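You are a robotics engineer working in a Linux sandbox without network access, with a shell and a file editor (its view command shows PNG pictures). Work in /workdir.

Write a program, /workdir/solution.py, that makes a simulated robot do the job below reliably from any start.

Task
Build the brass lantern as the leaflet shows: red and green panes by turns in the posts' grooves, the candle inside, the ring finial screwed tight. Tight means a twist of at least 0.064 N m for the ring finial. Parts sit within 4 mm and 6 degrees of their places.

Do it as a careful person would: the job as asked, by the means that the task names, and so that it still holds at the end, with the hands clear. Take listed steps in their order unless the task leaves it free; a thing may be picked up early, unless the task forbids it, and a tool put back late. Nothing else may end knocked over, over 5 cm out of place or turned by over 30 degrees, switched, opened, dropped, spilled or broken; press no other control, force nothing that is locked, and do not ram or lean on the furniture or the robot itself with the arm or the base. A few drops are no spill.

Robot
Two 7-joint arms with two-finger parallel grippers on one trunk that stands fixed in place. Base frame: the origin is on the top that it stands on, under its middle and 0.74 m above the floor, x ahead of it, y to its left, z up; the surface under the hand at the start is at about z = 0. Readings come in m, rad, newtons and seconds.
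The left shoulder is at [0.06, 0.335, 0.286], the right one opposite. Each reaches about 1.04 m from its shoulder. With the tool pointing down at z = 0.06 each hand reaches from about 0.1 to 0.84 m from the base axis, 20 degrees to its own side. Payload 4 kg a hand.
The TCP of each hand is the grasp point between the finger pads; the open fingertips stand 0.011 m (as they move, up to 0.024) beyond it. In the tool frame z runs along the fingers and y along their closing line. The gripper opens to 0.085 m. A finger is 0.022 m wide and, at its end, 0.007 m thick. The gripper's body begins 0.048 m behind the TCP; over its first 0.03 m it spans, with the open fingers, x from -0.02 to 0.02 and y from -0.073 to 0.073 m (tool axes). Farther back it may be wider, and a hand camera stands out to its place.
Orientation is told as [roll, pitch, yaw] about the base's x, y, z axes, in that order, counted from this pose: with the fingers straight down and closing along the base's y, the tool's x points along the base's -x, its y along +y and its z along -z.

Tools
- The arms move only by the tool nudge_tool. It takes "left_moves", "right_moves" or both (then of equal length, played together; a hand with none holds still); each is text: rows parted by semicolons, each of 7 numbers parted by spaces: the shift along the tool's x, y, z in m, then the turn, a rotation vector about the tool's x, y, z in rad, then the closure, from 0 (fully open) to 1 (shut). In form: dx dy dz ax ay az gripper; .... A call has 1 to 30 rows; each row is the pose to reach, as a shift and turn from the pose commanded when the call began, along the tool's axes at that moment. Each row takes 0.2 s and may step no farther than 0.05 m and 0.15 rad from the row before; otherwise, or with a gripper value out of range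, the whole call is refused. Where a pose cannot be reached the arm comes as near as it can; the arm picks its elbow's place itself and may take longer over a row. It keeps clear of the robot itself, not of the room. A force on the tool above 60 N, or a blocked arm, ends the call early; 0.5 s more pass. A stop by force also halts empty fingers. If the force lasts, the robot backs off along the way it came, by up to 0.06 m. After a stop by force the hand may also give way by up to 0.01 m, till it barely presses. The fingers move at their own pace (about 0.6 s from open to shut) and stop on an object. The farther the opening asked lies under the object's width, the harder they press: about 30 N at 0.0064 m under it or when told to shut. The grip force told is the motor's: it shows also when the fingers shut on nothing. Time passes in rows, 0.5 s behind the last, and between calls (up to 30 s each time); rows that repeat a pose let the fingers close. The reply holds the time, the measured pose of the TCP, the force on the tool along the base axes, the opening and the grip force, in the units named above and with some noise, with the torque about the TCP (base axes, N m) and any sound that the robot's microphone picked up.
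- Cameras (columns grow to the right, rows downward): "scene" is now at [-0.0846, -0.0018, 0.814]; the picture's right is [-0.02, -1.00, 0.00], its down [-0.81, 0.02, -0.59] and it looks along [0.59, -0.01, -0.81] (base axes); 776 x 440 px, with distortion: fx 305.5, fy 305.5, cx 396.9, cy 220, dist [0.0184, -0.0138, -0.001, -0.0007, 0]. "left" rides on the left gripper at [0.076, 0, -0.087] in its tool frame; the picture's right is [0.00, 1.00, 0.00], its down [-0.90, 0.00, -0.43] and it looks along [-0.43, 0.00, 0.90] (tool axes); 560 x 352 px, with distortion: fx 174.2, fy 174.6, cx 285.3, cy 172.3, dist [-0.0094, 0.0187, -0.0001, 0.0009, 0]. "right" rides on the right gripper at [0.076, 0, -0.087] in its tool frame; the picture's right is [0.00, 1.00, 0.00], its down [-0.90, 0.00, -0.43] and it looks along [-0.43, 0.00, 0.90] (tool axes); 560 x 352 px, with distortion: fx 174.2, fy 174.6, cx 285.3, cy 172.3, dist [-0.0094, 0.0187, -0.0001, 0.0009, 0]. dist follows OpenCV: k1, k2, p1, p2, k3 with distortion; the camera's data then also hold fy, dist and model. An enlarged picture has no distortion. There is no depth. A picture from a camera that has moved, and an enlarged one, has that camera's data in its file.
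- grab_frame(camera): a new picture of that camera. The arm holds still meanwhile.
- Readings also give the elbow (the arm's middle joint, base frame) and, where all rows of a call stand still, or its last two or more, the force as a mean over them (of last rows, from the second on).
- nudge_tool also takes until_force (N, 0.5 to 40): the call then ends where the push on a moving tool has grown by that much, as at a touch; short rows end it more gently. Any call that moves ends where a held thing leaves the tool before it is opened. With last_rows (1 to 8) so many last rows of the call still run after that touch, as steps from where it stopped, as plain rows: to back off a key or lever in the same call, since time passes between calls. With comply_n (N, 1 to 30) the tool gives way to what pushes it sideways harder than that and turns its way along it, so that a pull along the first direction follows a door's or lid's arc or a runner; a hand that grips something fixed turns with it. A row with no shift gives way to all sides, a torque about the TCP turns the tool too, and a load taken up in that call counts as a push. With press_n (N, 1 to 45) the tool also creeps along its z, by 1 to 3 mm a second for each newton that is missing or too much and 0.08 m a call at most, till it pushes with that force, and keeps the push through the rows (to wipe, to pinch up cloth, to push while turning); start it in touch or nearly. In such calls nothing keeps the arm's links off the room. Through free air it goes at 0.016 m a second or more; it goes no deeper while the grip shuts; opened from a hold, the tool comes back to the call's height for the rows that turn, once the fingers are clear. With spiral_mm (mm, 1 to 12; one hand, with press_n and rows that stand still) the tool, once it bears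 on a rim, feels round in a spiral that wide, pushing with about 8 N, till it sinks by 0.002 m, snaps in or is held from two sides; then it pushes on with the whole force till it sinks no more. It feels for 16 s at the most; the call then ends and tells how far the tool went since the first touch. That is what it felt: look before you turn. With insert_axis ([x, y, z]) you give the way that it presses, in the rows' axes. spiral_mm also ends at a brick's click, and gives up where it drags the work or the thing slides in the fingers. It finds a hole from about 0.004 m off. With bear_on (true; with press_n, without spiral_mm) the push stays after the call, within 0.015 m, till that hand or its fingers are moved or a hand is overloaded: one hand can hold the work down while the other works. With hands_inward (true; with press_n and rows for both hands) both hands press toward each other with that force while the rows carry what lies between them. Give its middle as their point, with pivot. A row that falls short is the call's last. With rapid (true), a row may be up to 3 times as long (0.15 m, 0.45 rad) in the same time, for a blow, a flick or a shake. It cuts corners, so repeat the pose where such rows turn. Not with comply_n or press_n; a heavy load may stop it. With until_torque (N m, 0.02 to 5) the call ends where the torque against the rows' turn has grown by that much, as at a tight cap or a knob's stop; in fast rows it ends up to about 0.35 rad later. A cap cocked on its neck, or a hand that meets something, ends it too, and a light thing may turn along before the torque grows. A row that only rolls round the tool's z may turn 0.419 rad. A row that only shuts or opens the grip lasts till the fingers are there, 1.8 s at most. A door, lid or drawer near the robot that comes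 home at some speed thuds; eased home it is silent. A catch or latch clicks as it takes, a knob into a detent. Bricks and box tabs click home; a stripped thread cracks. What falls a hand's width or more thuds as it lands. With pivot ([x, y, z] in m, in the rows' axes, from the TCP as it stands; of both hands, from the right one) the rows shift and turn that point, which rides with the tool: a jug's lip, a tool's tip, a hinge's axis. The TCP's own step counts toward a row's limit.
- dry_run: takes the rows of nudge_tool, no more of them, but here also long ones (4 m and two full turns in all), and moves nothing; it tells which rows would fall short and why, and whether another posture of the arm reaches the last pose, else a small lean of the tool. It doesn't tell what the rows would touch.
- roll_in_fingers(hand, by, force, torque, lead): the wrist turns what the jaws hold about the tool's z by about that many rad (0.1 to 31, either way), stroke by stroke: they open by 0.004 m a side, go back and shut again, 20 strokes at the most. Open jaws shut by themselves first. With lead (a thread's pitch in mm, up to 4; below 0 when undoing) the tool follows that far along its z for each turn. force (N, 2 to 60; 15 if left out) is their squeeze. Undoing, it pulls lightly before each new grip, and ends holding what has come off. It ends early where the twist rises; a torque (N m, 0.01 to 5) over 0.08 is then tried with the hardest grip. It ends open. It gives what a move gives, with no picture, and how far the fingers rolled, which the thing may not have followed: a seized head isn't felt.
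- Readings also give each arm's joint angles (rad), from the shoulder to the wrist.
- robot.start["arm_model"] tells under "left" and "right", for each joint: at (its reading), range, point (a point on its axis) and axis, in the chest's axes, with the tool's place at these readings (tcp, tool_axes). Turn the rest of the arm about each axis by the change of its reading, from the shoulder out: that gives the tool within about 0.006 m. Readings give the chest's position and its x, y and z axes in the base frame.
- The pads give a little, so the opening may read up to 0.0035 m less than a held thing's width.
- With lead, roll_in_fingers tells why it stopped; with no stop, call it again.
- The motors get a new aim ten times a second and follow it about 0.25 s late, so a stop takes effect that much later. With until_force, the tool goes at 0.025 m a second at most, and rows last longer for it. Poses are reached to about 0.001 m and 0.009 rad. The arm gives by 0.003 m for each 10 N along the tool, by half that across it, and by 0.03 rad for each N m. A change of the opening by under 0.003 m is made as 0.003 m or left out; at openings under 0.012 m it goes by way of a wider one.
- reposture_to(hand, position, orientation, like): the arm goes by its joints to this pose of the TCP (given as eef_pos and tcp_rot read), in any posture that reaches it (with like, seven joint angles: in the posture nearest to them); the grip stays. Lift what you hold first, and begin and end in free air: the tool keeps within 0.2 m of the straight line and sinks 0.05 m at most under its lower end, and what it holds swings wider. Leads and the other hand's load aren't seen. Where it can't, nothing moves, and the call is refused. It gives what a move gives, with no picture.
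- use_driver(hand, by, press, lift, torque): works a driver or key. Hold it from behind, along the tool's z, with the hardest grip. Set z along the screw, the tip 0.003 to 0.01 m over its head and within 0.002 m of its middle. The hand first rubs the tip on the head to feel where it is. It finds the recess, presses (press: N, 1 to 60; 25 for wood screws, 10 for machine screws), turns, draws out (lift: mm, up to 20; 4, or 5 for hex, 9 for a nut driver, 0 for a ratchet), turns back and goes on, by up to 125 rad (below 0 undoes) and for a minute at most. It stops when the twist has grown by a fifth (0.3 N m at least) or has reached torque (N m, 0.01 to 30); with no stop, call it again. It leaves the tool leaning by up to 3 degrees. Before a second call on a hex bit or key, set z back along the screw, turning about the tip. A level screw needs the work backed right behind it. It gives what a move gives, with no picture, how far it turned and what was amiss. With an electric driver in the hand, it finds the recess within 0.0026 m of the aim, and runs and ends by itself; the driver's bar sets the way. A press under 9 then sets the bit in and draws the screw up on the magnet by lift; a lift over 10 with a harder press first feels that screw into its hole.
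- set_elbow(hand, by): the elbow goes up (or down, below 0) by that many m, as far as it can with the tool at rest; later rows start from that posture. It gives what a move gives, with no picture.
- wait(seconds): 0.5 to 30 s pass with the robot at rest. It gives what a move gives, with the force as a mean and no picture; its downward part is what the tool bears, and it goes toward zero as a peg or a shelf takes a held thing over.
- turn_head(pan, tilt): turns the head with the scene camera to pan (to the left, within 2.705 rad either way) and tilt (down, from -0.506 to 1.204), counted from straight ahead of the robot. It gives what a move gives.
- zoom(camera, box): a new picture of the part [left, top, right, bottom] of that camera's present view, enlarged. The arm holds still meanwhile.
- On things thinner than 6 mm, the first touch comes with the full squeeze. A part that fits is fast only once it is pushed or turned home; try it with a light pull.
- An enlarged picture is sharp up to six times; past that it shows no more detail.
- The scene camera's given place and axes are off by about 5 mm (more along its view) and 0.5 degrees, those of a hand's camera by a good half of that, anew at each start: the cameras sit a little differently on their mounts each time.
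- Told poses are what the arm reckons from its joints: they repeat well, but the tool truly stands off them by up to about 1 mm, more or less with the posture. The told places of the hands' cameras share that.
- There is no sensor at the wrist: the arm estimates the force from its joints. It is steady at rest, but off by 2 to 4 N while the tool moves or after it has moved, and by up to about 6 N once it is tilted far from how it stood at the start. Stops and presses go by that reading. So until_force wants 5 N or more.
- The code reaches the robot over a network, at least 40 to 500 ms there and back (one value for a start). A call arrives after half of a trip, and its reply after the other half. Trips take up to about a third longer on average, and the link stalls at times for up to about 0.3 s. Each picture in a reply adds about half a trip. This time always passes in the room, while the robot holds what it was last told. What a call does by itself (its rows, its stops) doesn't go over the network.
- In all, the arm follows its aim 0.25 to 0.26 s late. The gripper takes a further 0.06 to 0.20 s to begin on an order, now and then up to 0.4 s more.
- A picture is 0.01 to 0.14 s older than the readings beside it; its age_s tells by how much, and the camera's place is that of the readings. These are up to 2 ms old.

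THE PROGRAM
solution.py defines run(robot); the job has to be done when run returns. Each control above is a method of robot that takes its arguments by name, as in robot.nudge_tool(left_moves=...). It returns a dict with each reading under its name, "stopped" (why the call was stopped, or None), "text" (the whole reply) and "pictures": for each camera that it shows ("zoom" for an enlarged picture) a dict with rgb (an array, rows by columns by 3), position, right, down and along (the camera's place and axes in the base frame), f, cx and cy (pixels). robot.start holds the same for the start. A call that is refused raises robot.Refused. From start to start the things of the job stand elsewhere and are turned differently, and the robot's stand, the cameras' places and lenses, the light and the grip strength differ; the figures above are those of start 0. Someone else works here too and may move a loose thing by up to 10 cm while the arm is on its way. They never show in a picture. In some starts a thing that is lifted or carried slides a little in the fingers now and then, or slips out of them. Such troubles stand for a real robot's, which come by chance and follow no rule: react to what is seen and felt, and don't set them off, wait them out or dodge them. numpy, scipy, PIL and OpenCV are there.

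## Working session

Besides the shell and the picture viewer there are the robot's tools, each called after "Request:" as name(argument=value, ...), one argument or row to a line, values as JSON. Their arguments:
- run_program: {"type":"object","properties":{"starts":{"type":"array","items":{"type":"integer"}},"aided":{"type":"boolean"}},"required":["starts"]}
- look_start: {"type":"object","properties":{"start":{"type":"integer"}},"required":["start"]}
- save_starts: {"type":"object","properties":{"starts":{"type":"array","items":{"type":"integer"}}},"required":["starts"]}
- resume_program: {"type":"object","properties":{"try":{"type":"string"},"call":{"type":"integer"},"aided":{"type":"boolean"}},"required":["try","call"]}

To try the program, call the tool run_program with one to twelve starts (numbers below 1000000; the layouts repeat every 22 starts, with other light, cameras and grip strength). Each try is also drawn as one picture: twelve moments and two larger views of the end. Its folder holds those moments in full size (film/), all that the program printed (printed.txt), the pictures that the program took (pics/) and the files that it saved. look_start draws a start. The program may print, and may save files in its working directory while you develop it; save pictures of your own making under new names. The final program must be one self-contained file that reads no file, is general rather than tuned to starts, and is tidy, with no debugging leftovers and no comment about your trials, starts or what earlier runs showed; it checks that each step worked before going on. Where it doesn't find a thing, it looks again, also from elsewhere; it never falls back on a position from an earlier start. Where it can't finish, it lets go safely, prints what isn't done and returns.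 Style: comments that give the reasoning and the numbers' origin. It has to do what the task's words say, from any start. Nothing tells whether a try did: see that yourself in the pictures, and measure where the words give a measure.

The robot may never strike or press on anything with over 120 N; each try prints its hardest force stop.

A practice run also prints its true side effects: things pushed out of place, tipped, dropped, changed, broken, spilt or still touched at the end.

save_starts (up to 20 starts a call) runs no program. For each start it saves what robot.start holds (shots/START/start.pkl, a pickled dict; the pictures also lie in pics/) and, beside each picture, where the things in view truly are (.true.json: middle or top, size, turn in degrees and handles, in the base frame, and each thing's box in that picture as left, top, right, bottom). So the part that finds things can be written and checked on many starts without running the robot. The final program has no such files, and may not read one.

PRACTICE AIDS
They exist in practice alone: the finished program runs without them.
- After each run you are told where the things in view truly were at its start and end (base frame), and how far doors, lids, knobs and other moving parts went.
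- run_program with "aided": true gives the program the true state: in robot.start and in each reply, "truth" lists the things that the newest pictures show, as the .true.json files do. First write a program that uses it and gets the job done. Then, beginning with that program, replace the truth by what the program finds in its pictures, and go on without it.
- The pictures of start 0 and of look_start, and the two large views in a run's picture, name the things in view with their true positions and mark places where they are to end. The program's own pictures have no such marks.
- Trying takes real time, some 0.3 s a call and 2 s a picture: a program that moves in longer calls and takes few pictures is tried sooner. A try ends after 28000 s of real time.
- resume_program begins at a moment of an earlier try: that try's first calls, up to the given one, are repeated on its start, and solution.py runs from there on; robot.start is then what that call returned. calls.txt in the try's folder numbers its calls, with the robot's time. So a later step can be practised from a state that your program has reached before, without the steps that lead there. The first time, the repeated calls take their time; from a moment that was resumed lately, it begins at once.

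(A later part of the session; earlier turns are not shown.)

```bash
cd /workdir/dev/src; cat e_job.py
```

```text
# ------------------------------------------------------------------------------------- parts

def spun(poses, period, step):
    return [turn(angle) @ T for T in poses for angle in np.arange(0, period - 1e-6, step)]


def turned(T, pivot, rotations):
    """The pose turned about a point by each of the rotation vectors."""
    return [pose(pivot, rotation) @ pose(-pivot) @ T for rotation in rotations]


def lying(radius, middle):
    """On its side, with its top toward +x and its own x upward."""
    return pose((0, 0, radius), (0, PI / 2, 0)) @ lift(-middle) @ turn(PI)


class Part:
    """A kind of part: how to spot it and how to take it.

    `rests` pairs the shapes to search for with the poses in which they may lie. The fingers take
    it from above at one of the `grasps`, where it is `width` wide. It enters its seat by `depth`.
    One that lies on its side is taken at its `waist`, so far from its foot.
    """

    def __init__(self, shape, rests, grasps=(), width=0, opening=OPEN, depth=0, waist=None, count=1):
        self.shape, self.name, self.rests, self.grasps = shape, shape.name, rests, grasps
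        self.width, self.opening, self.depth, self.waist = width, opening, depth, waist
        self.count, self.racked = count, count > 1

    def side_grasp(self, angle):
        """For the part as `lying` has it: the tool at that angle to its axis, the camera toward its top.

        The fingertips' lowest corner stays 1.5 mm above what the part lies on.
        """
        beyond = (self.width / 2 - 0.0015 - 0.011 * abs(np.cos(angle))) / np.sin(angle)
        return tool((0, 0, self.waist), 0, (0, angle, 0)) @ lift(beyond - finger_reach(self.width))


def from_above(height, count, x=0.0, first=0.0):
    return [tool((x, 0, height), first + k * 2 * PI / count) for k in range(count)]


# Loose parts lie on the table or on a tray 8 mm high, or lean on a tray's edge; so the search is 4 mm up.
HALFWAY = lift(0.004)
BASE_PART = Part(BASE, [(BASE, spun([lift(0)], SIXTH, PI / 45))])
CUP_PART = Part(CUP, [(CUP, [HALFWAY] + spun([pose((0, 0, 0.006), (0.35, 0, 0))], 2 * PI, PI / 4))],
                from_above(0.036, 24), 0.030, 0.052, depth=0.008, waist=0.017)
CANDLE_PART = Part(CANDLE, [(draw_top("candle", "wax", ring(10.5, 61.5), 0), [HALFWAY]),
                            (CANDLE, spun([HALFWAY @ lying(0.0105, 0.03)], PI, PI / 18))],
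                   from_above(0.064, 24), 0.021, 0.042, depth=0.0223, waist=0.04)
POST_PART = Part(POST, [(POST, spun([lift(0.009)], 2 * PI, PI / 9))],
                 from_above(0.117, 2, -0.0016, PI / 2), 0.0156, 0.034, depth=0.013, count=6)
PANE_PARTS = [Part(shape, [(draw_top(shape.name, colour, rectangle(24, 1.5, 100), PI),
                            spun([lift(0.008)], PI, PI / 36))],
                   from_above(0.105, 2), 0.0032, 0.020, depth=0.104, count=3)
              for colour, shape in PANES.items()]
CROWN_PART = Part(CROWN, [(CROWN, spun([HALFWAY], SIXTH, PI / 45))], from_above(0.029, 6), 0.080, OPEN, depth=0.010)
ROOF_PART = Part(ROOF, [(ROOF, spun([HALFWAY], SIXTH, PI / 30))], from_above(0.083, 6), 0.0225, 0.042, depth=0.0133)
FINIAL_PART = Part(FINIAL, [(draw_finial(True), spun([HALFWAY], PI, PI / 8) + spun(
    [HALFWAY @ lying(0.0139, 0.02) @ turn(roll) for roll in (0, -1, 1)], 2 * PI, PI / 9))],
                   from_above(0.035, 24), 0.0278, 0.050, depth=0.012, waist=0.02)

GOOD = 0.38
FIXED = (1e-5,) * 6
SLANT = np.radians(65)
ON_TABLE = (0.005, 0.005, 0.0002, 0.002, 0.002, 0.03)
IN_RACK = (0.01, 0.01, 0.0005, 0.01, 0.01, 0.2)
LOOSE = (0.01, 0.01, 0.005, 0.2, 0.2, 0.2)
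IN_SEAT = (0.002, 0.002, 0.001, 0.02, 0.02, 0.05)


class Piece:
    """A part in the lantern: its seat as drawn and where it was last seen, both on the base."""

    def __init__(self, shape, seat):
        self.shape, self.seat, self.T = shape, seat, seat


# --------------------------------------------------------------------------------------- job

class Job:
    def __init__(self, robot):
        self.robot = robot
        self.left, self.right = Hand(robot, "left"), Hand(robot, "right")
        self.base = {}     # by hand, since the two arms' reckonings differ by 2 to 3 mm
        self.built = []
        self.loose = {}    # by part: where its pieces were last seen
        self.holders = []  # where the posts stood

    # ---- finding

    def survey(self, hand, y, wanted):
        """Two pictures of the table round that y from 12 cm apart; notes the wanted parts' places."""
        corners = [(x, y + dy, 0.02) for x in (0.35, 0.75) for dy in (-0.22, 0.22)]
        views = []
        for dy in sorted((-0.06, 0.06), key=lambda dy: abs(y + dy - hand.T[1, 3])):
            hand.travel(tool((0.545, y + dy, 0.33), PI))
            views.append(hand.look(corners, 0))
        for part, count in wanted.items():
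            shifts = grid((0.2, 0.24), 0.003) + (0.55, y, 0)
            self.loose[part] = []
            # No two things stand in one place.
            taken = [(other.shape, T) for other, poses in self.loose.items() for T in poses]
            for shape, T in taken + (self.lantern(hand)[:1] if part is not BASE_PART else []):
                room = np.ptp(shape.corners, axis=0).min() / 2 if shape.period != SIXTH else shape.corners[:, 1].max()
                shifts = shifts[norm((shifts - apply(T, shape.middle))[:, :2], axis=1) > room + 0.008]
            finds = [find for shape, poses in part.rests
                     for find in search(views, shape, poses, shifts, 0.003, 12 * count, coloured=True)]
            kept = []
            for score, T in sorted(finds, key=lambda f: -f[0]):
                place = apply(T, part.shape.middle)
                if score > 0.35 and all(norm(place - apply(U, part.shape.middle)) > 0.025 for _, U in kept):
                    kept.append((score, T))
            note("survey", part.name, [(round(float(s), 2), show(T)) for s, T in kept[:count + 1]])
            self.loose[part] = [T for _, T in kept[:count]]

    def calibrate(self, hand, rough):
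        """Finds how the hand's camera truly sits, and the base, from pictures all round the base."""
        views, seen = [], []
        hand.travel(tool(rough[:3, 3] + (0, 0.1 * hand.side, CRUISE), PI))
        for shift, yaw in (((0, 0.1 * hand.side, 0.2), PI), ((0, -0.1 * hand.side, 0.2), PI), ((0, 0, 0.09), 1.4 * PI),
                           ((0, 0, 0.09), PI), ((0, 0, 0.09), 0.6 * PI), ((0.03, 0, 0.15), 0.12 * PI)):
            hand.go(tool(rough[:3, 3] + shift, yaw * hand.side))
            view = hand.look(apply(rough, BASE.corners))
            score, T = locate([view], BASE, rough, turned(rough, rough[:3, 3], np.outer(np.arange(-2, 3), 0.02 * UP)),
                              grid(0.015, 0.0015), (0.01, 0.01, 0.01, 0.01, 0.01, 0.05))
            note("cal", round(score, 2), show(T))
            views.append(view)
            seen.append(inv(view.T) @ T)
        sigma = np.array([0.01, 0.01, 0.00002, 0.002, 0.002, 0.05] + [0.005] * 3 + [0.008] * 3)
        marks = hexagon(0.055, 0.02)

        def model(x, view):
            return inv(view.told @ pose(x[6:9], x[9:])) @ rough @ pose(x[:3], x[3:6])

        def misses(z):
            return np.concatenate([2 * (view.pixels(apply(model(z * sigma, view), marks))
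                                        - view.pixels(apply(T, marks))).ravel() for view, T in zip(views, seen)] + [z])

        x = least_squares(misses, np.zeros(12), loss="soft_l1").x * sigma
        x, score = fit(views, BASE, model, sigma, (0.4, 0.3, 0.3), x)
        hand.fix, self.base[hand] = pose(x[6:9], x[9:]), rough @ pose(x[:3], x[3:6])
        note("calibrated", hand.name, round(score, 2), (x * 1000).round(1), show(self.base[hand]))

    def lantern(self, hand, without=None):
        """What is built so far as (shape, pose) in that hand's reckoning, the base first."""
        base = self.base[hand]
        return [(BASE, base)] + [(piece.shape, base @ piece.T) for piece in self.built if piece is not without]

    def obstacles(self, hand):
        things = self.lantern(hand) + [(HOLDER, T) for T in self.holders]
        things += [(part.shape, T) for part, poses in self.loose.items() for T in poses]
        return np.vstack([apply(T, np.vstack([shape.points[::3], shape.corners])) for shape, T in things])

    @staticmethod
    def cost(hand, T, opening, obstacles):
        """How awkward a pose is: near the end of the arm's or wrist's range, or near other things."""
        own = apply(inv(T), obstacles)
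        room = min(WRIST.clearance(own) - 0.008, draw_fingers(round(opening / MM)).clearance(own))
        winding = abs(hand.winding(T)[0])
        stretch = abs(norm(hand.stretch(T)) - 0.53)
        return (0.05 * winding + 20 * max(winding - 2.55, 0) + 100 * max(0.012 - room, 0)
                + stretch + 40 * max(stretch - 0.18, 0))

    def recognise(self, hand, part, T, yaw):
        """A closer picture from beside a loose part tells how it lies; gives its pose and the view."""
        place = apply(T, part.shape.middle) * (1, 1, 0)
        high = tool(place + 0.19 * UP, yaw)
        sides = [high @ pose(shift) for shift in ((-0.08, 0, 0), (-0.03, 0.09, 0), (-0.03, -0.09, 0))]
        hand.travel(min(sides, key=lambda U: max(norm(hand.stretch(U)), 0.67)), part.opening)
        view = hand.look(apply(T, part.shape.corners), 0.03)
        finds = [find for shape, poses in part.rests for lies in (False, True)
                 for find in search([view], shape, [U for U in poses if (tilt_of(U) > 1) == lies],
                                    grid(0.024, 0.003) + place, 0.003, 2, coloured=True)]
        score, T = max((self.settle([view], part, U) for _, U in finds), key=lambda f: f[0], default=(0, T))
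        note("recognised", part.name, round(score, 2), show(T), T[:3, 2].round(2))
        mark([view], part.shape, T)
        if score < GOOD:
            raise Trouble(f"the {part.name} is not where it was seen")
        return T, view

    @staticmethod
    def settle(views, part, T, reach=0.006):
        """The best fit near a pose, as (score, pose); a lying part is also tried end for end."""
        shape, middle = part.shape, apply(T, part.shape.middle)
        turns = np.outer(np.linspace(-0.2, 0.2, 9), UP)
        if tilt_of(T) > 1:
            poses = turned(T, middle, np.vstack([turns, turns + PI * UP]))
        else:
            poses = turned(T, middle, turns if shape.period else grid(0.2, 0.2))
        if len(views) > 1:
            poses = [lift(h) @ U for U in poses for h in (-0.004, 0, 0.004)]
        finds = search(views, shape, poses, grid(reach, 0.0015), 0.0015)
        return max((refine(views, shape, U, IN_RACK if part.racked else LOOSE) for _, U in finds), key=lambda f: f[0])

    def measure(self, hand, part, T, yaw, views):
        """Goes close over the part and adds a last picture to the views; gives the part's pose."""
        shape = part.shape
        top = apply(T, shape.middle) + 0.02 * UP if tilt_of(T) > 1 else apply(T, shape.top)
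        over = tool(top + 0.045 * UP, yaw)
        if views:
            hand.go(lift(max(hand.T[2, 3] - over[2, 3], 0)) @ over, over)
        else:
            hand.travel(over, part.opening)
        view = hand.look(apply(T, shape.corners), 0.015)
        _, T = self.settle(views + [view], part, T, 0.006 if views else 0.012)
        # The last picture must bear it out alone, since the part may just have been moved.
        score, _ = refine([view], shape, T, FIXED, (0.4,))
        note("measured", part.name, round(score, 2), show(T), T[:3, 2].round(2))
        mark([view], shape, T)
        if score < GOOD:
            raise Trouble(f"the {part.name} is not where it was seen")
        return T

    def look_for(self, hand, part):
        """Surveys the hand's own side first, then the middle and the far end of the table."""
        count = part.count - sum(piece.shape is part.shape for piece in self.built)
        for y in (0.3, 0.05, 0.45):
            self.survey(hand, y * hand.side, {part: count})
            if self.loose[part]:
                return
        raise Trouble(f"no {part.name} is to be seen")

    # ---- taking

    def take(self, hand, part, T, grasp):
        """Grips the part, from close over it; gives its pose in the tool's frame."""
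        aim = T @ grasp
        hand.go(aim @ lift(-0.03))
        if hand.feel(aim[:3, 3] - hand.T[:3, 3], pace=0.005) and norm((aim - hand.T)[:3, 3]) > 0.004:
            hand.go(hand.T @ lift(-0.03))
            raise Trouble(f"the fingers met something on their way to the {part.name}")
        hand.grip(0)
        note("gripped", hand.width, show(hand.T))
        if not -0.0035 < hand.width - part.width < 0.002 or hand.width < 0.0015:
            hand.grip(part.opening)
            raise Trouble(f"the fingers missed the {part.name}")
        hand.load, self.taken_at = hand.width, hand.T
        return inv(grasp)

    def stand_up(self, hand, part, T):
        """Moves a part that lies on its side to a free place on the tray; gives its new pose.

        The tool takes it leaning 25 degrees and sets it on its foot leaning 65. Where the arm
        cannot lean that way, it first lays the part down again, turned to a better side.
        """
        obstacles = self.obstacles(hand)
        axis = T[:3, 2]
        T = alike(part.shape, T, turn(np.arctan2(axis[1], axis[0])) @ lying(0, 0))
        middle = np.mean([holder[:3, 3] for holder in self.holders], 0)
        # The tray's top reaches 0.16 m behind the posts' middle and 0.18 m to its right.
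        spots = [middle * (1, 1, 0) + (x, y, 0.008) for x in (0.02, 0.08, 0.12) for y in (-0.14, -0.1, -0.05, 0)]
        spots = [spot for spot in spots if norm((obstacles - spot)[:, :2], axis=1).min() > 0.035]
        headings = np.arange(16) * PI / 8

        def cost(pose_of_part, grasp):
            return self.cost(hand, pose_of_part @ grasp, part.opening, obstacles)

        slanted, square = part.side_grasp(SLANT), part.side_grasp(PI / 2)
        stands = [pose(spot) @ turn(heading) for spot in spots for heading in headings]
        plans = sorted(((cost(T, slanted) + cost(U, slanted), slanted, U) for U in stands), key=lambda p: p[0])[:3]
        lays = sorted(((cost(U, slanted), U) for U in (S @ lying(part.width / 2, part.waist) for S in stands)),
                      key=lambda p: p[0])[:8]
        plans += sorted(((2 + later + cost(T, grasp) + cost(U, grasp), grasp, U)
                         for later, U in lays for grasp in (square, square @ turn(PI))), key=lambda p: p[0])[:3]
        for price, grasp, goal in sorted(plans, key=lambda p: p[0]):
            note("plan", round(price, 2), grasp is slanted, show(goal))
            if hand.reaches(T @ grasp, goal @ grasp):
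                break
        else:
            raise Trouble(f"the {part.name} lies out of reach")
        hand.go(lift(0.1) @ hand.T, lift(0.13) @ T @ grasp @ lift(-0.03))
        self.take(hand, part, T, grasp)
        hand.travel(lift(0.012) @ goal @ grasp)
        hand.look(apply(goal, part.shape.corners), 0.02)
        hand.feel(-0.024 * UP, pace=0.002)
        note("set down", show(hand.T @ inv(grasp)))
        goal = hand.T @ inv(grasp)
        hand.grip(part.opening)
        hand.go(hand.T @ lift(-0.04))
        return goal

    def pick(self, hand, part, seats):
        """Takes the next piece of that part; gives its pose in the tool and the seat that suits it."""
        T = self.loose[part].pop(0)
        obstacles = self.obstacles(hand)

        def cost(T):
            return self.cost(hand, T, part.opening, obstacles)

        def choose():
            here = [cost(T @ grasp) + 0.02 * abs(hand.winding(T @ grasp)[1] - hand.winding(hand.T)[1])
                    for grasp in part.grasps]
            best = np.argsort(here)[:4]
            k, seat = min(product(best, seats), key=lambda c: here[c[0]] + cost(c[1] @ part.grasps[c[0]]) + 0.05 * abs(
                hand.winding(T @ part.grasps[c[0]])[1] - hand.winding(c[1] @ part.grasps[c[0]])[1]))
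            return part.grasps[k], seat

        def free_yaw():
            place = apply(T, part.shape.middle) + 0.06 * UP
            return min(np.arange(12) * PI / 6, key=lambda yaw: cost(tool(place, yaw)))

        for _ in range(4):
            views = []
            if not part.racked:
                T, view = self.recognise(hand, part, T, free_yaw() if tilt_of(T) > 1 else split(T @ choose()[0])[1])
                views = [view]
            if tilt_of(T) < 1:
                grasp, seat = choose()
                T = alike(part.shape, self.measure(hand, part, T, split(T @ grasp)[1], views), T)
                return self.take(hand, part, T, grasp), seat
            T = self.stand_up(hand, part, self.measure(hand, part, T, free_yaw(), views))
        raise Trouble(f"the {part.name} does not stand up")

    # ---- putting in

    def see_held(self, part, view, held):
        """The part's pose in the fingers, where it may have slid or swung."""
        T, axes = view.tool @ held, view.tool
        firm = refine([view], part.shape, T, (0.0005, 0.0005, 0.0005, 0.005, 0.005, 0.01), axes=axes)
        swung = turned(T, apply(axes, (0, 0, 0.012)), np.outer(np.linspace(-0.15, 0.15, 13), axes[:3, 1]))
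        slid = locate([view], part.shape, T, swung, grid((0.005, 0.012), 0.0015, axes[:3, [0, 2]].T),
                      (0.004, 0.001, 0.004, 0.01, 0.05, 0.02), axes)
        for score, U in (firm, slid):
            D = inv(view.tool) @ U @ inv(held)
            note("held", round(score, 2), (D[:3, 3] * 1000).round(1), np.degrees(rotation_of(D)).round(1))
        score, T = slid if slid[0] > firm[0] + 0.04 else firm
        mark([view], part.shape, T)
        return inv(view.tool) @ T if score > GOOD else held

    def see(self, hand, view, piece=None):
        """Measures a built piece, or else the base, anew; tells whether it was found."""
        shape, T = (piece.shape, self.base[hand] @ piece.T) if piece else (BASE, self.base[hand])
        others = view.blockers
        view.blockers = others + self.lantern(hand, piece)[piece is None:]
        poses = turned(T, T[:3, 3], np.outer((-0.02, 0, 0.02) if shape.period else (0,), UP))
        score, U = locate([view], shape, T, poses, grid(0.005, 0.0015), IN_SEAT if piece else ON_TABLE)
        mark([view], shape, U)
        view.blockers = others
        note("see", shape.name, round(score, 2), "top", ((apply(U, shape.top) - apply(T, shape.top)) * 1000).round(1),
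             np.degrees(rotation_of(inv(T) @ U)).round(1))
        if score < GOOD:
            return False
        if piece:
            piece.T = inv(self.base[hand]) @ U
        else:
            self.base[hand] = U
        return True

    def seat_for(self, hand, seat, bearers):
        """The seat in the hand's reckoning, moved by as much as the tops of the pieces that form it."""
        shifts = [apply(piece.T, piece.shape.top) - apply(piece.seat, piece.shape.top) for piece in bearers]
        return self.base[hand] @ pose(np.mean(shifts or [np.zeros(3)], 0) * (1, 1, 0)) @ seat

    def hover(self, hand, part, held, seat, bearers):
        """Brings the part close over its seat and looks at both; gives its pose in the tool."""
        # Crown and roof would hide their seats, so they wait beside them, with the camera over the middle.
        aside = pose((-0.085 if part in (CROWN_PART, ROOF_PART) else 0, 0, 0))
        aim = lift(part.depth + 0.008) @ self.seat_for(hand, seat, bearers) @ inv(held) @ aside
        if norm((aim - hand.T)[:2, 3]) > 0.1:
            hand.travel(aim)
        else:
            hand.go(lift(max(aim[2, 3] - hand.T[2, 3], 0)) @ hand.T, aim)
        base = self.base[hand]
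        marks = [apply(base @ piece.T, piece.shape.corners) for piece in bearers] or [apply(base, BASE.corners)]
        view = hand.look(np.vstack([apply(hand.T @ held, part.shape.corners)] + marks), 0.004)
        held = self.see_held(part, view, held)
        view.blockers.append((part.shape, view.tool @ held))
        if not all([self.see(hand, view, piece) for piece in bearers or [None]]):
            note("SEAT NOT SEEN")
        return held

    def insert(self, hand, part, held, seat, bearers):
        """Lowers the part into its seat by feel; after a miss it looks again, and then also feels round."""
        # The finial goes only as far as the thread lets it.
        home = part.depth - 0.001 if part is FINIAL_PART else 0.002
        for attempt in range(4):
            held = self.hover(hand, part, held, seat, bearers)
            goal = self.seat_for(hand, seat, bearers) @ inv(held)
            hand.go(lift(part.depth + 0.005) @ goal)
            # A light push finds a rim; only a part that has entered is pushed harder, down its chamfer.
            for force in (7, 12, 18):
                hand.feel((goal[2, 3] - 0.006 - hand.T[2, 3]) * UP, force)
                note("put", part.name, force, ((hand.T - goal)[:3, 3] * 1000).round(1))
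                if hand.T[2, 3] - goal[2, 3] < home:
                    return
                if hand.T[2, 3] - goal[2, 3] > part.depth - 0.001:
                    if attempt == 0 or force > 7:
                        break
                    hand.send([np.eye(4)] * 3, press_n=10, spiral_mm=3)
        raise Trouble(f"the {part.name} does not go into its seat")

    def screw(self, hand):
        hand.load = 0
        for _ in range(6):
            reply = hand.read(self.robot.roll_in_fingers(hand=hand.name, by=4 * PI, force=15, torque=0.1, lead=1.0))
            hand.opening = hand.width
            hand.look(apply(hand.T, [(0, 0, -0.02), (0, 0, 0.08)]), 0.03)
            if "tight" in reply["text"] or "rose" in reply["text"]:
                break

    def let_go(self, hand, part):
        """Sets down whatever the hand still holds where it was taken, and draws back."""
        if hand.load:
            hand.travel(lift(part.depth + 0.005) @ self.taken_at)
            hand.feel(-(part.depth + 0.011) * UP)
        hand.grip(part.opening)
        hand.go(hand.T @ lift(-0.04))

    def place(self, hand, part, seat, bearers=()):
        """Fetches a part, seats it and checks it; whatever goes wrong, it looks anew and starts over."""
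        seats = [seat @ turn(a) for a in np.arange(0, 2 * PI - 0.01, part.shape.period or PI / 6)]
        for _ in range(4):
            try:
                if not self.loose.get(part):
                    self.look_for(hand, part)
                held, chosen = self.pick(hand, part, [self.base[hand] @ seat for seat in seats])
                piece = Piece(part.shape, inv(self.base[hand]) @ chosen)
                self.insert(hand, part, held, piece.seat, bearers)
                if part is FINIAL_PART:
                    self.screw(hand)
                hand.grip(part.opening)
                hand.go(lift(0.05) @ hand.T)
                if not self.see(hand, hand.look(apply(self.base[hand] @ piece.T, part.shape.corners)), piece):
                    note("CHECK FAILED")
                self.built.append(piece)
                return piece
            except Trouble as trouble:
                print(f"{trouble}; trying again")
                note("TROUBLE", trouble)
                self.let_go(hand, part)
                self.loose[part] = []
        raise Trouble(f"the {part.name} is not in place")

    def park(self, hand):
        hand.travel(tool((0.45, 0.45 * hand.side, 0.33), PI), OPEN)

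    def begin(self):
        for hand in (self.left, self.right):
            hand.go(lift(max(0.36 - hand.T[2, 3], 0)) @ hand.T)
            hand.read(self.robot.reposture_to(hand=hand.name, position=[0.5, 0.38 * hand.side, 0.36],
                                              orientation=[0, 0, PI], like=[0, 0.4, 0, 1.3, 0, 1.4, 0]))
        self.survey(self.right, 0.0, {BASE_PART: 1})
        self.calibrate(self.right, self.loose.pop(BASE_PART)[0])
        self.survey(self.right, -0.33, {POST_PART: 6, ROOF_PART: 1, CUP_PART: 1, CANDLE_PART: 1, FINIAL_PART: 1})
        self.holders = list(self.loose[POST_PART])

    def run(self):
        left, right = self.left, self.right
        self.begin()
        self.calibrate(left, self.base[right])
        self.survey(left, 0.26, {CROWN_PART: 1, PANE_PARTS[0]: 3, PANE_PARTS[1]: 3})
        self.park(left)
        cup = self.place(right, CUP_PART, lift(0.012))
        self.place(right, CANDLE_PART, lift(0.018), [cup])
        posts = [self.place(right, POST_PART, turn(k * SIXTH) @ pose((0.062, 0, 0.013))) for k in range(6)]
        self.park(right)
        for k in range(6):
            seat = turn((k + 0.5) * SIXTH) @ pose((0.062 * np.cos(PI / 6), 0, 0.026)) @ turn(PI / 2)
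            self.place(left, PANE_PARTS[k % 2], seat, [posts[k], posts[k - 5]])
        crown = self.place(left, CROWN_PART, lift(0.120), posts)
        self.park(left)
        roof = self.place(right, ROOF_PART, lift(0.134), [crown])
        self.loose[FINIAL_PART] = []
        self.place(right, FINIAL_PART, lift(0.208), [roof])
        self.park(right)


def run(robot):
    Job(robot).run()
```

```bash
cd /workdir; cat dev/sh.py; tail -45 runs/014_start7/log.txt | cut -c1-330; ls runs/014_start7 runs/014_start7/film
```

```text
# montage of a run's pictures by call number:  sh.py run cols scale calls...
import sys,pickle,cv2,numpy as np,glob
d=glob.glob(f'/workdir/runs/{sys.argv[1]}')[0]; S=pickle.load(open(d+'/shots.pkl','rb')); cols=int(sys.argv[2]); k=float(sys.argv[3])
want=[]; raw='raw' in sys.argv
for a in sys.argv[4:]:
    if a=='raw': continue
    a=a.split('-'); want+=range(int(a[0]),int(a[-1])+1)
ims=[]
for p in S:
    if want and p['call'] not in want: continue
    i=cv2.resize(p['rgb'][...,::-1],None,fx=k,fy=k,interpolation=cv2.INTER_AREA if k<1 else cv2.INTER_CUBIC)
    for j,(n,T,uv) in enumerate([] if raw else p['marks']):
        for q in (uv+.5)*k-.5: cv2.circle(i,tuple(np.round(q*16).astype(int)),6,[(255,60,0),(255,0,255),(255,255,0)][j%3],-1,cv2.LINE_AA,4)
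    cv2.putText(i,str(p['call']),(3,14),0,0.5,(255,255,0),1); ims.append(i)
h=max(i.shape[0] for i in ims); w=max(i.shape[1] for i in ims)
ims=[cv2.copyMakeBorder(i,0,h-i.shape[0],0,w-i.shape[1],0) for i in ims]
while len(ims)%cols: ims.append(np.zeros_like(ims[0]))
cv2.imwrite('/workdir/view/a.png',np.vstack([np.hstack(ims[i:i+cols]) for i in range(0,len(ims),cols)]))
[59 118] plan 1.25 True [ 598.5 -306.     8. ] y-67.5 t0.0
[60 118]    T ['every row is in reach']
[61 122]    . nudge r [ 0.5869 -0.2555  0.1912] F [-0.2, -1.0, 1.5] w 0.0497 q7 -0.007  
[62 124]    . nudge r [ 0.5876 -0.2556  0.063 ] F [0.6, 0.3, 0.0] w 0.0497 q7 -0.023  
[63 126]    . nudge r [ 0.5738 -0.2595  0.0354] F [0.0, 0.7, 1.2] w 0.0497 q7 -0.035  
[64 128]    . nudge r [ 0.5739 -0.2593  0.0356] F [0.0, 0.9, 1.2] w 0.0277 q7 -0.033  
[64 128] gripped 0.0277 [ 573.9 -259.3   35.6] y14.9 t155.2
[65 134]    . nudge r [ 0.6038 -0.3173  0.119 ] F [1.6, 1.4, 0.0] w 0.0277 q7 1.864  
[66 136]    . nudge r [ 0.6039 -0.3182  0.0453] F [0.8, 1.6, 0.1] w 0.0277 q7 2.096  
[68 139]    . nudge r [ 0.6036 -0.3181  0.0321] F [0.7, 0.6, 0.6] w 0.0277 q7 2.115 stopped in row 11 (right hand): the force on the tool changed by as much as was asked; the 
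[68 139] set down [ 598.7 -306.2    6.2] y-67.4 t0.3
[69 140]    . nudge r [ 0.6036 -0.3181  0.032 ] F [1.3, 0.4, -0.2] w 0.0508 q7 2.115  
[70 142]    . nudge r [ 0.6177 -0.3513  0.0482] F [1.7, 1.0, -0.5] w 0.0508 q7 2.129  
[71 149]    . nudge r [ 0.5195 -0.3163  0.2237] F [1.2, 0.5, 0.0] w 0.0508 q7 -0.038  
[72 150]    . nudge r [ 0.5191 -0.3164  0.1897] F [0.1, 0.2, 2.1] w 0.0504 q7 -0.052  
[73 150] recognised finial 0.85 [ 595.7 -305.2    9.3] y22.5 t2.9 [0.05 0.   1.  ]
[74 152]    . nudge r [ 0.598  -0.3054  0.0871] F [2.0, -0.2, 0.8] w 0.0508 q7 -0.11  
[75 152] measured finial 0.72 [ 596.7 -305.2    8.6] y22.8 t0.5 [ 0.01 -0.    1.  ]
[76 153]    . nudge r [ 0.5979 -0.3051  0.0736] F [0.7, 0.9, 0.2] w 0.0508 q7 -0.108  
[77 155]    . nudge r [ 0.5969 -0.3056  0.0427] F [1.2, 2.2, 1.4] w 0.0504 q7 -0.117  
[78 156]    . nudge r [ 0.5966 -0.3048  0.0436] F [1.6, 1.3, 0.2] w 0.0281 q7 -0.11  
[78 156] gripped 0.0281 [ 596.6 -304.8   43.6] y7.7 t179.6
[79 160]    . nudge r [ 0.4769 -0.3357  0.1377] F [0.8, 0.9, 1.5] w 0.0281 q7 0.079  
[80 160] held 0.54 [ 0.4 -0.4  0.3] [-0.1 -0.1 -0. ]
[80 160] held 0.55 [ 0.4 -0.4  0.4] [-0.2 -0.4 -0. ]
[80 160] see roof 0.62 top [ 0.3 -0.  -0.2] [ 0. -0.  0.]
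[81 161]    . nudge r [ 0.4764 -0.337   0.1356] F [0.6, 1.1, 1.5] w 0.0281 q7 0.084  
[82 163]    . nudge r [ 0.4757 -0.3372  0.1238] F [1.1, 1.1, 1.4] w 0.0281 q7 0.077 stopped in row 7 (right hand): the force on the tool changed by as much as was asked; the  
[82 163] put finial 7 [-0.6 -0.5  5.4]
[83 212]    . roll_ r [ 0.4743 -0.3351  0.1223] F [1.4, 0.0, 0.8] w 0.0421 q7 -2.351  {'fingers rolled': 12.566, 'strokes': 5}
[83 212]    T ['fingers rolled: 12.566', 'strokes: 5']
[85 271]    . roll_ r [ 0.4723 -0.3331  0.1216] F [0.0, 0.7, 0.2] w 0.0421 q7 -2.361  {'fingers rolled': 12.566, 'strokes': 5}
[85 271]    T ['fingers rolled: 12.566', 'strokes: 5']
[87 330]    . roll_ r [ 0.4727 -0.3327  0.1219] F [1.0, 1.0, -0.2] w 0.0421 q7 -2.354  {'fingers rolled': 12.566, 'strokes': 5}
[87 330]    T ['fingers rolled: 12.566', 'strokes: 5']
[89 388]    . roll_ r [ 0.4746 -0.3315  0.123 ] F [-0.1, 0.0, 0.3] w 0.0421 q7 -2.36  {'fingers rolled': 12.566, 'strokes': 5}
[89 388]    T ['fingers rolled: 12.566', 'strokes: 5']
[91 447]    . roll_ r [ 0.4739 -0.3303  0.1258] F [0.7, 0.6, 1.5] w 0.0421 q7 -2.356  {'fingers rolled': 12.566, 'strokes': 5}
[91 447]    T ['fingers rolled: 12.566', 'strokes: 5']
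[93 506]    . roll_ r [ 0.4761 -0.3297  0.1275] F [1.4, 0.8, 1.4] w 0.0418 q7 -2.363  {'fingers rolled': 12.566, 'strokes': 5}
[93 506]    T ['fingers rolled: 12.566', 'strokes: 5']
[95 508]    . nudge r [ 0.4761 -0.3297  0.1275] F [1.4, 0.8, 1.4] w 0.0497 q7 -2.363  
[96 508]    . nudge r [ 0.4757 -0.3301  0.1781] F [1.1, 0.5, -0.2] w 0.0497 q7 -2.436  
[97 508] see finial 0.64 top [-3.2  8.6 -0.8] [ 0.2  0.3 -0. ]
[97 508] end real 2114 cpu 37
runs/014_start7:
calls.txt
film
film.png
log.txt
pics
printed.txt
shots.pkl
solution.py

runs/014_start7/film:
00_0s.png
01_18s.png
02_38s.png
03_65s.png
04_77s.png
05_96s.png
06_122s.png
07_142s.png
08_160s.png
09_271s.png
10_447s.png
11_509s.png
```

```bash
cd /workdir; python3 dev/sh.py '014_start7' 3 0.6 raw 80-97; ls view
```

```text
a.png
b.png
c.png
sc0.png
sc12.png
sc18.png
sc6.png
```

View /workdir/view/a.png

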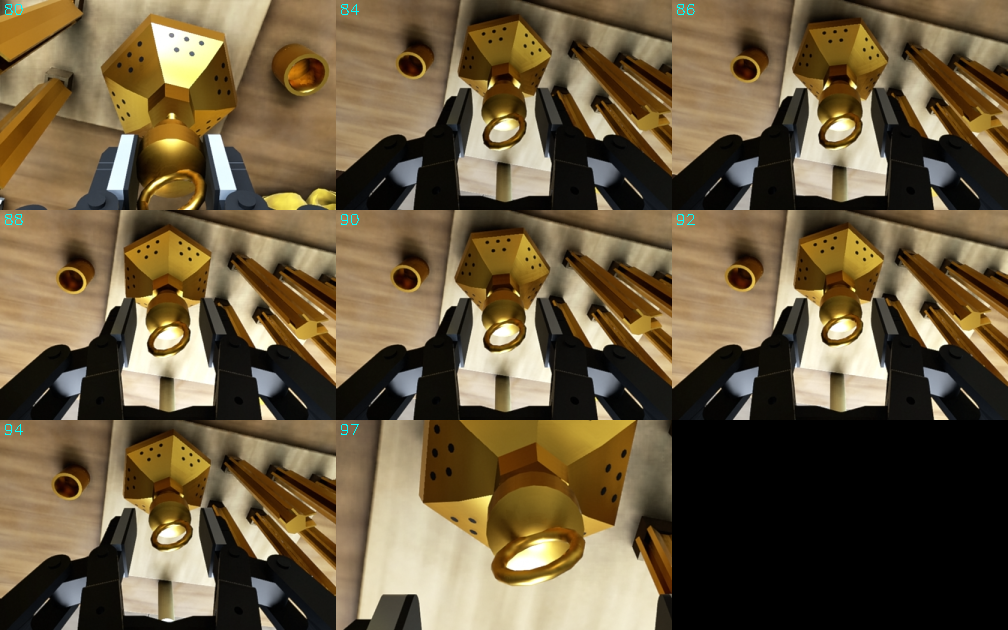

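```bash
cd /workdir; cat dev/t_coarse.py; cat dev/lib.py; python3 - <<'E'
import json,glob,numpy as np
for s in range(20):
    t=json.load(open(glob.glob(f'shots/{s}/pics/*scene*.true.json')[0]))
    if s==0: print(json.dumps(t)[:900])
E
```

```text
exec(open('/workdir/dev/lib.py').read())
def lying(z): return pose((0,0,z),(0,PI/2,0))
def spun(rests,period,step): return [turn(a)@T for T in rests for a in np.arange(0,period-1e-6,step)]
cands={
 'base':(BASE,'1_mid',spun([lift(0)],SIXTH,np.radians(4)),'lantern base'),
 'crown':(CROWN,'0_left',spun([lift(.004)],SIXTH,np.radians(4)),'lantern crown'),
 'roof':(ROOF,'2_right',spun([lift(.004)],SIXTH,np.radians(6)),None),
 'cup':(CUP,'2_right',[lift(.003)]+spun([pose((0,0,.006),(.35,0,0))],2*PI,PI/4),'candle cup'),
 'candle':(CANDLE,'2_right',[lift(.005)]+spun([lying(.0135)@lift(-.03)],PI,PI/18),'lantern candle'),
 'finial':(FINIAL,'2_right',spun([lying(.018)@lift(-.02)@turn(a) for a in (0,PI/4,PI/2,3*PI/4)],2*PI,PI/9),None),
 'post':(POST,'2_right',spun([lift(.009)],2*PI,PI/12),'grooved post'),
 'red':(PANES['red'],'0_left',spun([lift(.008)],PI,PI/24),'red pane'),
 'green':(PANES['green'],'0_left',spun([lift(.008)],PI,PI/24),'green pane'),
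}
out=[]
for s in (1,2,3,5,6,8,9,10,11,16,17,18):
  S=pickle.load(open(f'/workdir/runs/011_start{s}/shots.pkl','rb'))
  for name in sys.argv[1:]:
    shape,key,poses,tn=cands[name]; v=View(S[key]); y={'0_left':.28,'1_mid':-.03,'2_right':-.33}[key]
    t=time.time(); c=search([v],shape,poses,grid((.19,.25),.003)+(.55,y,0),.003,count=40,coloured=True); t=time.time()-t
    ctr=shape.corners.max(0)/2+shape.corners.min(0)/2; keep=[]
    for sc,T in c:
        if all(norm((apply(T,ctr)-apply(U,ctr))[:2])>.02 for _,U in keep): keep.append((sc,T))
    n={'post':6,'red':3,'green':3}.get(name,1)
    tr=[np.array(x['centre']) for x in S[key]['truth'] if x['name']==tn]
    print(s,name,'%.1fs'%t,' '.join('%.2f(%s)'%(sc,min([round(norm((apply(T,ctr)-p)[:2])*1000) for p in tr],default='-')) for sc,T in keep[:n+2]))
    out.append(overlay(v,[(shape,T) for _,T in keep[:n]]))
save(out,4,k=.7)
import pickle,time,sys,glob,os
for _f in ('a_head','b_shapes','c_vision'): exec(compile(open(f'/workdir/dev/src/{_f}.py').read(),_f,'exec'))
np.set_printoptions(precision=4,suppress=True,linewidth=200)
def overlay(view,items,k=1,im=None):
    im=cv2.resize(view.rgb,None,fx=k,fy=k,interpolation=cv2.INTER_CUBIC)
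    for shape,T in items:
        idx,P,n=view.edges(shape,inv(view.T)@T)
        for p in (view.pixels(P)+0.5)*k-0.5: cv2.circle(im,tuple(np.round(p*16).astype(int)),8,(0,60,255),-1,cv2.LINE_AA,4)
    return im
def save(ims,cols=1,f='/workdir/view/a.png',k=1):
    ims=[cv2.resize(i,None,fx=k,fy=k,interpolation=cv2.INTER_AREA) for i in ims]
    h=max(i.shape[0] for i in ims); w=max(i.shape[1] for i in ims)
    ims=[cv2.copyMakeBorder(i,0,h-i.shape[0],0,w-i.shape[1],0) for i in ims]
    while len(ims)%cols: ims.append(np.zeros_like(ims[0]))
    cv2.imwrite(f,np.vstack([np.hstack(ims[i:i+cols]) for i in range(0,len(ims),cols)])[...,::-1])
def ray(v,u,w): return unit(v.T[:3,:3]@np.r_[(np.array([u,w])-v.centre)/v.f,1])
def onz(v,u,w,z):
    d=ray(v,u,w); return v.T[:3,3]+d*(z-v.T[2,3])/d[2]
def tri(obs):
    A=np.zeros((3,3)); b=np.zeros(3)
    for c,u,v in obs:
        d=ray(c,u,v); M=np.eye(3)-np.outer(d,d); A+=M; b+=M@c.T[:3,3]
    return np.linalg.solve(A,b)
def show(T): return '%s yaw %.1f tilt %.1f'%((T[:3,3]*1000).round(1),np.degrees(yaw_of(T)),np.degrees(tilt_of(T)))
{"time_s": 0.0, "things": [{"name": "lantern base", "centre": [0.514, 0.006, 0.013], "size": [0.164, 0.142, 0.026], "yaw": 30.0, "tilt": 0, "foot_top_z": [0.0, 0.026], "box": [364, 198, 414, 235]}, {"name": "grooved post", "centre": [0.451, -0.26, 0.067], "size": [0.016, 0.024, 0.117], "yaw": 0.0, "tilt": 0, "foot_top_z": [0.009, 0.126], "box": [470, 205, 486, 230]}, {"name": "grooved post", "centre": [0.451, -0.207, 0.067], "size": [0.016, 0.024, 0.117], "yaw": 0.0, "tilt": 0, "foot_top_z": [0.009, 0.126], "box": [453, 205, 467, 230]}, {"name": "grooved post", "centre": [0.45, -0.154, 0.067], "size": [0.016, 0.024, 0.117], "yaw": 0.0, "tilt": 0, "foot_top_z": [0.009, 0.126], "box": [437, 206, 449, 231]},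 {"name": "grooved post", "centre": [0.507, -0.26, 0.067], "size": [0.016, 0.024, 0.117], "yaw": 0.0, "tilt": 0, "foot_top_z": [0.009, 0.126], "box": [468, 191, 482, 216]}, {"name": "gro
```

```bash
cd /workdir; python3 - <<'E'
import json,glob,numpy as np
for s in range(20):
    t=json.load(open(glob.glob(f'shots/{s}/pics/*scene*.true.json')[0]))['things']
    g=lambda n:[x for x in t if x['name']==n]
    b=g('lantern base')[0]; c=np.array(b['centre'])
    R=np.hypot(c[0]-.06,c[1]+.335); L=np.hypot(c[0]-.06,c[1]-.335)
    P=g('red pane')+g('green pane'); pc=np.mean([p['centre'] for p in P],0); cr=g('lantern crown')
    print(s,c[:2],b['yaw'],'R %.3f fin %.3f post %.3f'%(R,np.hypot(R,.265+.31-.286),np.hypot(R+.062,.155+.31-.286)),'| L %.3f pane %.3f'%(L,np.hypot(L+.054,.245+.31-.286)),'panes',len(P),pc[:2].round(3),P[0]['yaw'],'crown',cr and cr[0]['centre'][:2],cr and cr[0]['tilt'])
print({x['name'] for x in t})
E
```

```text
0 [0.514 0.006] 30.0 R 0.568 fin 0.637 post 0.655 | L 0.561 pane 0.671 panes 6 [0.523 0.188] 85.0 crown [0.427, 0.352] 6
1 [ 0.544 -0.047] -153.0 R 0.563 fin 0.633 post 0.650 | L 0.617 pane 0.723 panes 6 [0.519 0.145] 76.0 crown [0.588, 0.345] 0
2 [0.567 0.034] -18.0 R 0.627 fin 0.690 post 0.712 | L 0.590 pane 0.698 panes 6 [0.532 0.216] 101.0 crown [0.436, 0.34] 0
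3 [ 0.453 -0.001] 2.0 R 0.516 fin 0.591 post 0.605 | L 0.517 pane 0.631 panes 6 [0.533 0.2  ] 91.0 crown [0.591, 0.383] 6
4 [0.502 0.061] -71.0 R 0.593 fin 0.660 post 0.679 | L 0.520 pane 0.634 panes 6 [0.53 0.24] 90.0 crown [0.57, 0.423] 0
5 [ 0.525 -0.027] 30.0 R 0.558 fin 0.628 post 0.645 | L 0.589 pane 0.697 panes 6 [0.526 0.142] 86.0 crown [0.45, 0.325] 5
6 [0.576 0.072] -168.0 R 0.657 fin 0.718 post 0.741 | L 0.579 pane 0.688 panes 6 [0.526 0.239] 88.0 crown [0.627, 0.391] 0
7 [0.48  0.001] -142.0 R 0.538 fin 0.611 post 0.626 | L 0.537 pane 0.649 panes 6 [0.53 0.19] 90.0 crown [0.603, 0.32] 0
8 [0.572 0.063] 117.0 R 0.648 fin 0.710 post 0.733 | L 0.580 pane 0.688 panes 6 [0.533 0.245] 89.0 crown [0.585, 0.426] 0
9 [ 0.424 -0.001] 31.0 R 0.494 fin 0.572 post 0.584 | L 0.495 pane 0.612 panes 6 [0.48  0.236] 91.0 crown [0.547, 0.401] 0
10 [0.505 0.116] -103.0 R 0.634 fin 0.696 post 0.718 | L 0.496 pane 0.612 panes 6 [0.522 0.292] 92.0 crown [0.638, 0.403] 5
11 [0.478 0.017] 124.0 R 0.546 fin 0.618 post 0.634 | L 0.525 pane 0.639 panes 6 [0.482 0.212] 88.0 crown [0.529, 0.399] 0
12 [0.483 0.014] -137.0 R 0.548 fin 0.620 post 0.636 | L 0.531 pane 0.644 panes 6 [0.476 0.188] 92.0 crown [0.469, 0.402] 0
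13 [0.566 0.012] 147.0 R 0.614 fin 0.678 post 0.699 | L 0.600 pane 0.707 panes 6 [0.533 0.23 ] 87.0 crown [0.495, 0.359] 0
14 [0.578 0.02 ] -43.0 R 0.628 fin 0.691 post 0.713 | L 0.606 pane 0.713 panes 6 [0.53 0.19] 90.0 crown [0.455, 0.353] 0
15 [0.477 0.052] 89.0 R 0.569 fin 0.638 post 0.656 | L 0.504 pane 0.619 panes 6 [0.524 0.256] 85.0 crown [0.554, 0.404] 0
16 [ 0.457 -0.03 ] -87.0 R 0.501 fin 0.578 post 0.590 | L 0.539 pane 0.651 panes 6 [0.521 0.159] 85.0 crown [0.555, 0.319] 0
17 [ 0.49  -0.096] -122.0 R 0.492 fin 0.571 post 0.582 | L 0.609 pane 0.715 panes 6 [0.527 0.101] 86.0 crown [0.553, 0.323] 6
18 [0.558 0.011] -68.0 R 0.606 fin 0.672 post 0.692 | L 0.594 pane 0.702 panes 6 [0.525 0.19 ] 87.0 crown [0.593, 0.373] 6
19 [0.416 0.052] 39.0 R 0.526 fin 0.600 post 0.614 | L 0.455 pane 0.576 panes 6 [0.486 0.267] 89.0 crown [0.452, 0.417] 0
{'red pane', 'lantern base', 'green pane', 'lantern candle', 'grooved post', 'lantern crown', 'candle cup'}
```

```bash
cd /workdir; tail -12 runs/014_start6/log.txt | cut -c1-400; grep survey runs/012_start0/log.txt | cut -c1-420; python3 - <<'E'
import pickle
S=pickle.load(open('runs/011_start1/shots.pkl','rb')); print(list(S))
for k in S: print(k, S[k]['position'].round(3) if hasattr(S[k]['position'],'round') else S[k]['position'], S[k]['rgb'].shape, round(S[k]['f']))
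S=pickle.load(open('runs/012_start0/shots.pkl','rb')); print([(p['call'],p['hand'][0]) for p in S][:24])
E
```

```text
    ~~~~~~~~~~~~~~^^^^^^^^^^^^^^^^^^^^^^^^^^^^^^^^^^^^^^^^^^
  File "solution.py", line 854, in calibrate
    hand.go(tool(rough[:3, 3] + shift, yaw * hand.side))
    ~~~~~~~^^^^^^^^^^^^^^^^^^^^^^^^^^^^^^^^^^^^^^^^^^^^^
  File "solution.py", line 663, in go
    stopped = self.send([inv(start) @ T for T in rows[k:k + 30]])["stopped"]
              ~~~~~~~~~^^^^^^^^^^^^^^^^^^^^^^^^^^^^^^^^^^^^^^^^^^
  File "solution.py", line 646, in send
    raise Trouble(f"the {self.name} hand cannot reach its aim")
<run_path>.Trouble: the right hand cannot reach its aim

[14 33] end real 130 cpu 5
[10 23] survey base [(0.78, '[514.   9.   0.] y28.0 t0.0')]
[26 54] survey crown [(0.82, '[427. 352.   4.] y24.0 t0.0')]
[26 54] survey red pane [(0.66, '[409. 439.   8.] y50.0 t0.0'), (0.65, '[613. 181.   8.] y80.0 t0.0'), (0.65, '[577. 184.   8.] y80.0 t0.0'), (0.54, '[436. 466.   8.] y125.0 t0.0')]
[26 54] survey green pane [(0.55, '[538. 190.   8.] y100.0 t0.0'), (0.52, '[472. 193.   8.] y85.0 t0.0'), (0.45, '[505. 190.   8.] y90.0 t0.0'), (0.42, '[538. 217.   8.] y100.0 t0.0')]
[43 89] survey post [(0.76, '[ 451. -153.    9.] y0.0 t0.0'), (0.75, '[ 508. -207.    9.] y0.0 t0.0'), (0.73, '[ 451. -204.    9.] y0.0 t0.0'), (0.72, '[ 451. -258.    9.] y0.0 t0.0'), (0.69, '[ 508. -153.    9.] y0.0 t0.0'), (0.67, '[ 508. -258.    9.] y0.0 t0.0')]
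[43 89] survey roof [(0.79, '[ 475. -336.    4.] y30.0 t0.0')]
[43 89] survey finial [(0.77, '[ 612.  -210.    17.9] y-90.0 t90.0'), (0.61, '[ 560.  -408.7   17.9] y-30.0 t90.0')]
[43 89] survey cup [(0.82, '[ 550. -423.    3.] y0.0 t0.0'), (0.68, '[ 598. -207.    6.] y-45.0 t20.1')]
[43 89] survey candle [(0.78, '[ 628. -240.    5.] y0.0 t0.0'), (0.51, '[ 736.  -567.    13.5] y90.0 t90.0')]
['0_left', '1_mid', '2_right']
0_left [0.49  0.271 0.418] (350, 560, 3) 296
1_mid [ 0.488 -0.03   0.417] (350, 560, 3) 332
2_right [ 0.487 -0.325  0.416] (350, 560, 3) 299
[(8, 'l'), (10, 'l'), (12, 'l'), (14, 'l'), (16, 'l'), (18, 'l'), (20, 'l'), (22, 'l'), (24, 'l'), (26, 'l'), (29, 'r'), (31, 'r'), (33, 'r'), (35, 'r'), (37, 'r'), (39, 'r'), (41, 'r'), (43, 'r'), (45, 'r'), (47, 'r'), (52, 'r'), (57, 'r'), (59, 'r'), (61, 'r')]
```

```bash
cd /workdir; grep -n "nudge r" runs/014_start6/log.txt | tail -3 | cut -c1-500; python3 dev/sh.py '012_start0' 2 1 raw 24-26
```

```text
8:[11 29]    . nudge r [ 0.5724 -0.0253  0.2894] F [0.1, -2.8, -0.3] w 0.0851 q7 -0.559  
9:[12 30]    . nudge r [ 0.5749 -0.029   0.2006] F [-0.3, -1.4, 1.9] w 0.0851 q7 -0.559  
11:[14 33]    . nudge r [0.5721 0.1477 0.199 ] F [1.2, -1.5, -0.2] w 0.0851 q7 -0.75  {'right hand out of reach, approached as far as the arm can': 'row 5 (row 5: joint 4 at its end (1 is at the shoulder); short by 0.025 m and 0.0 rad)'}
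```

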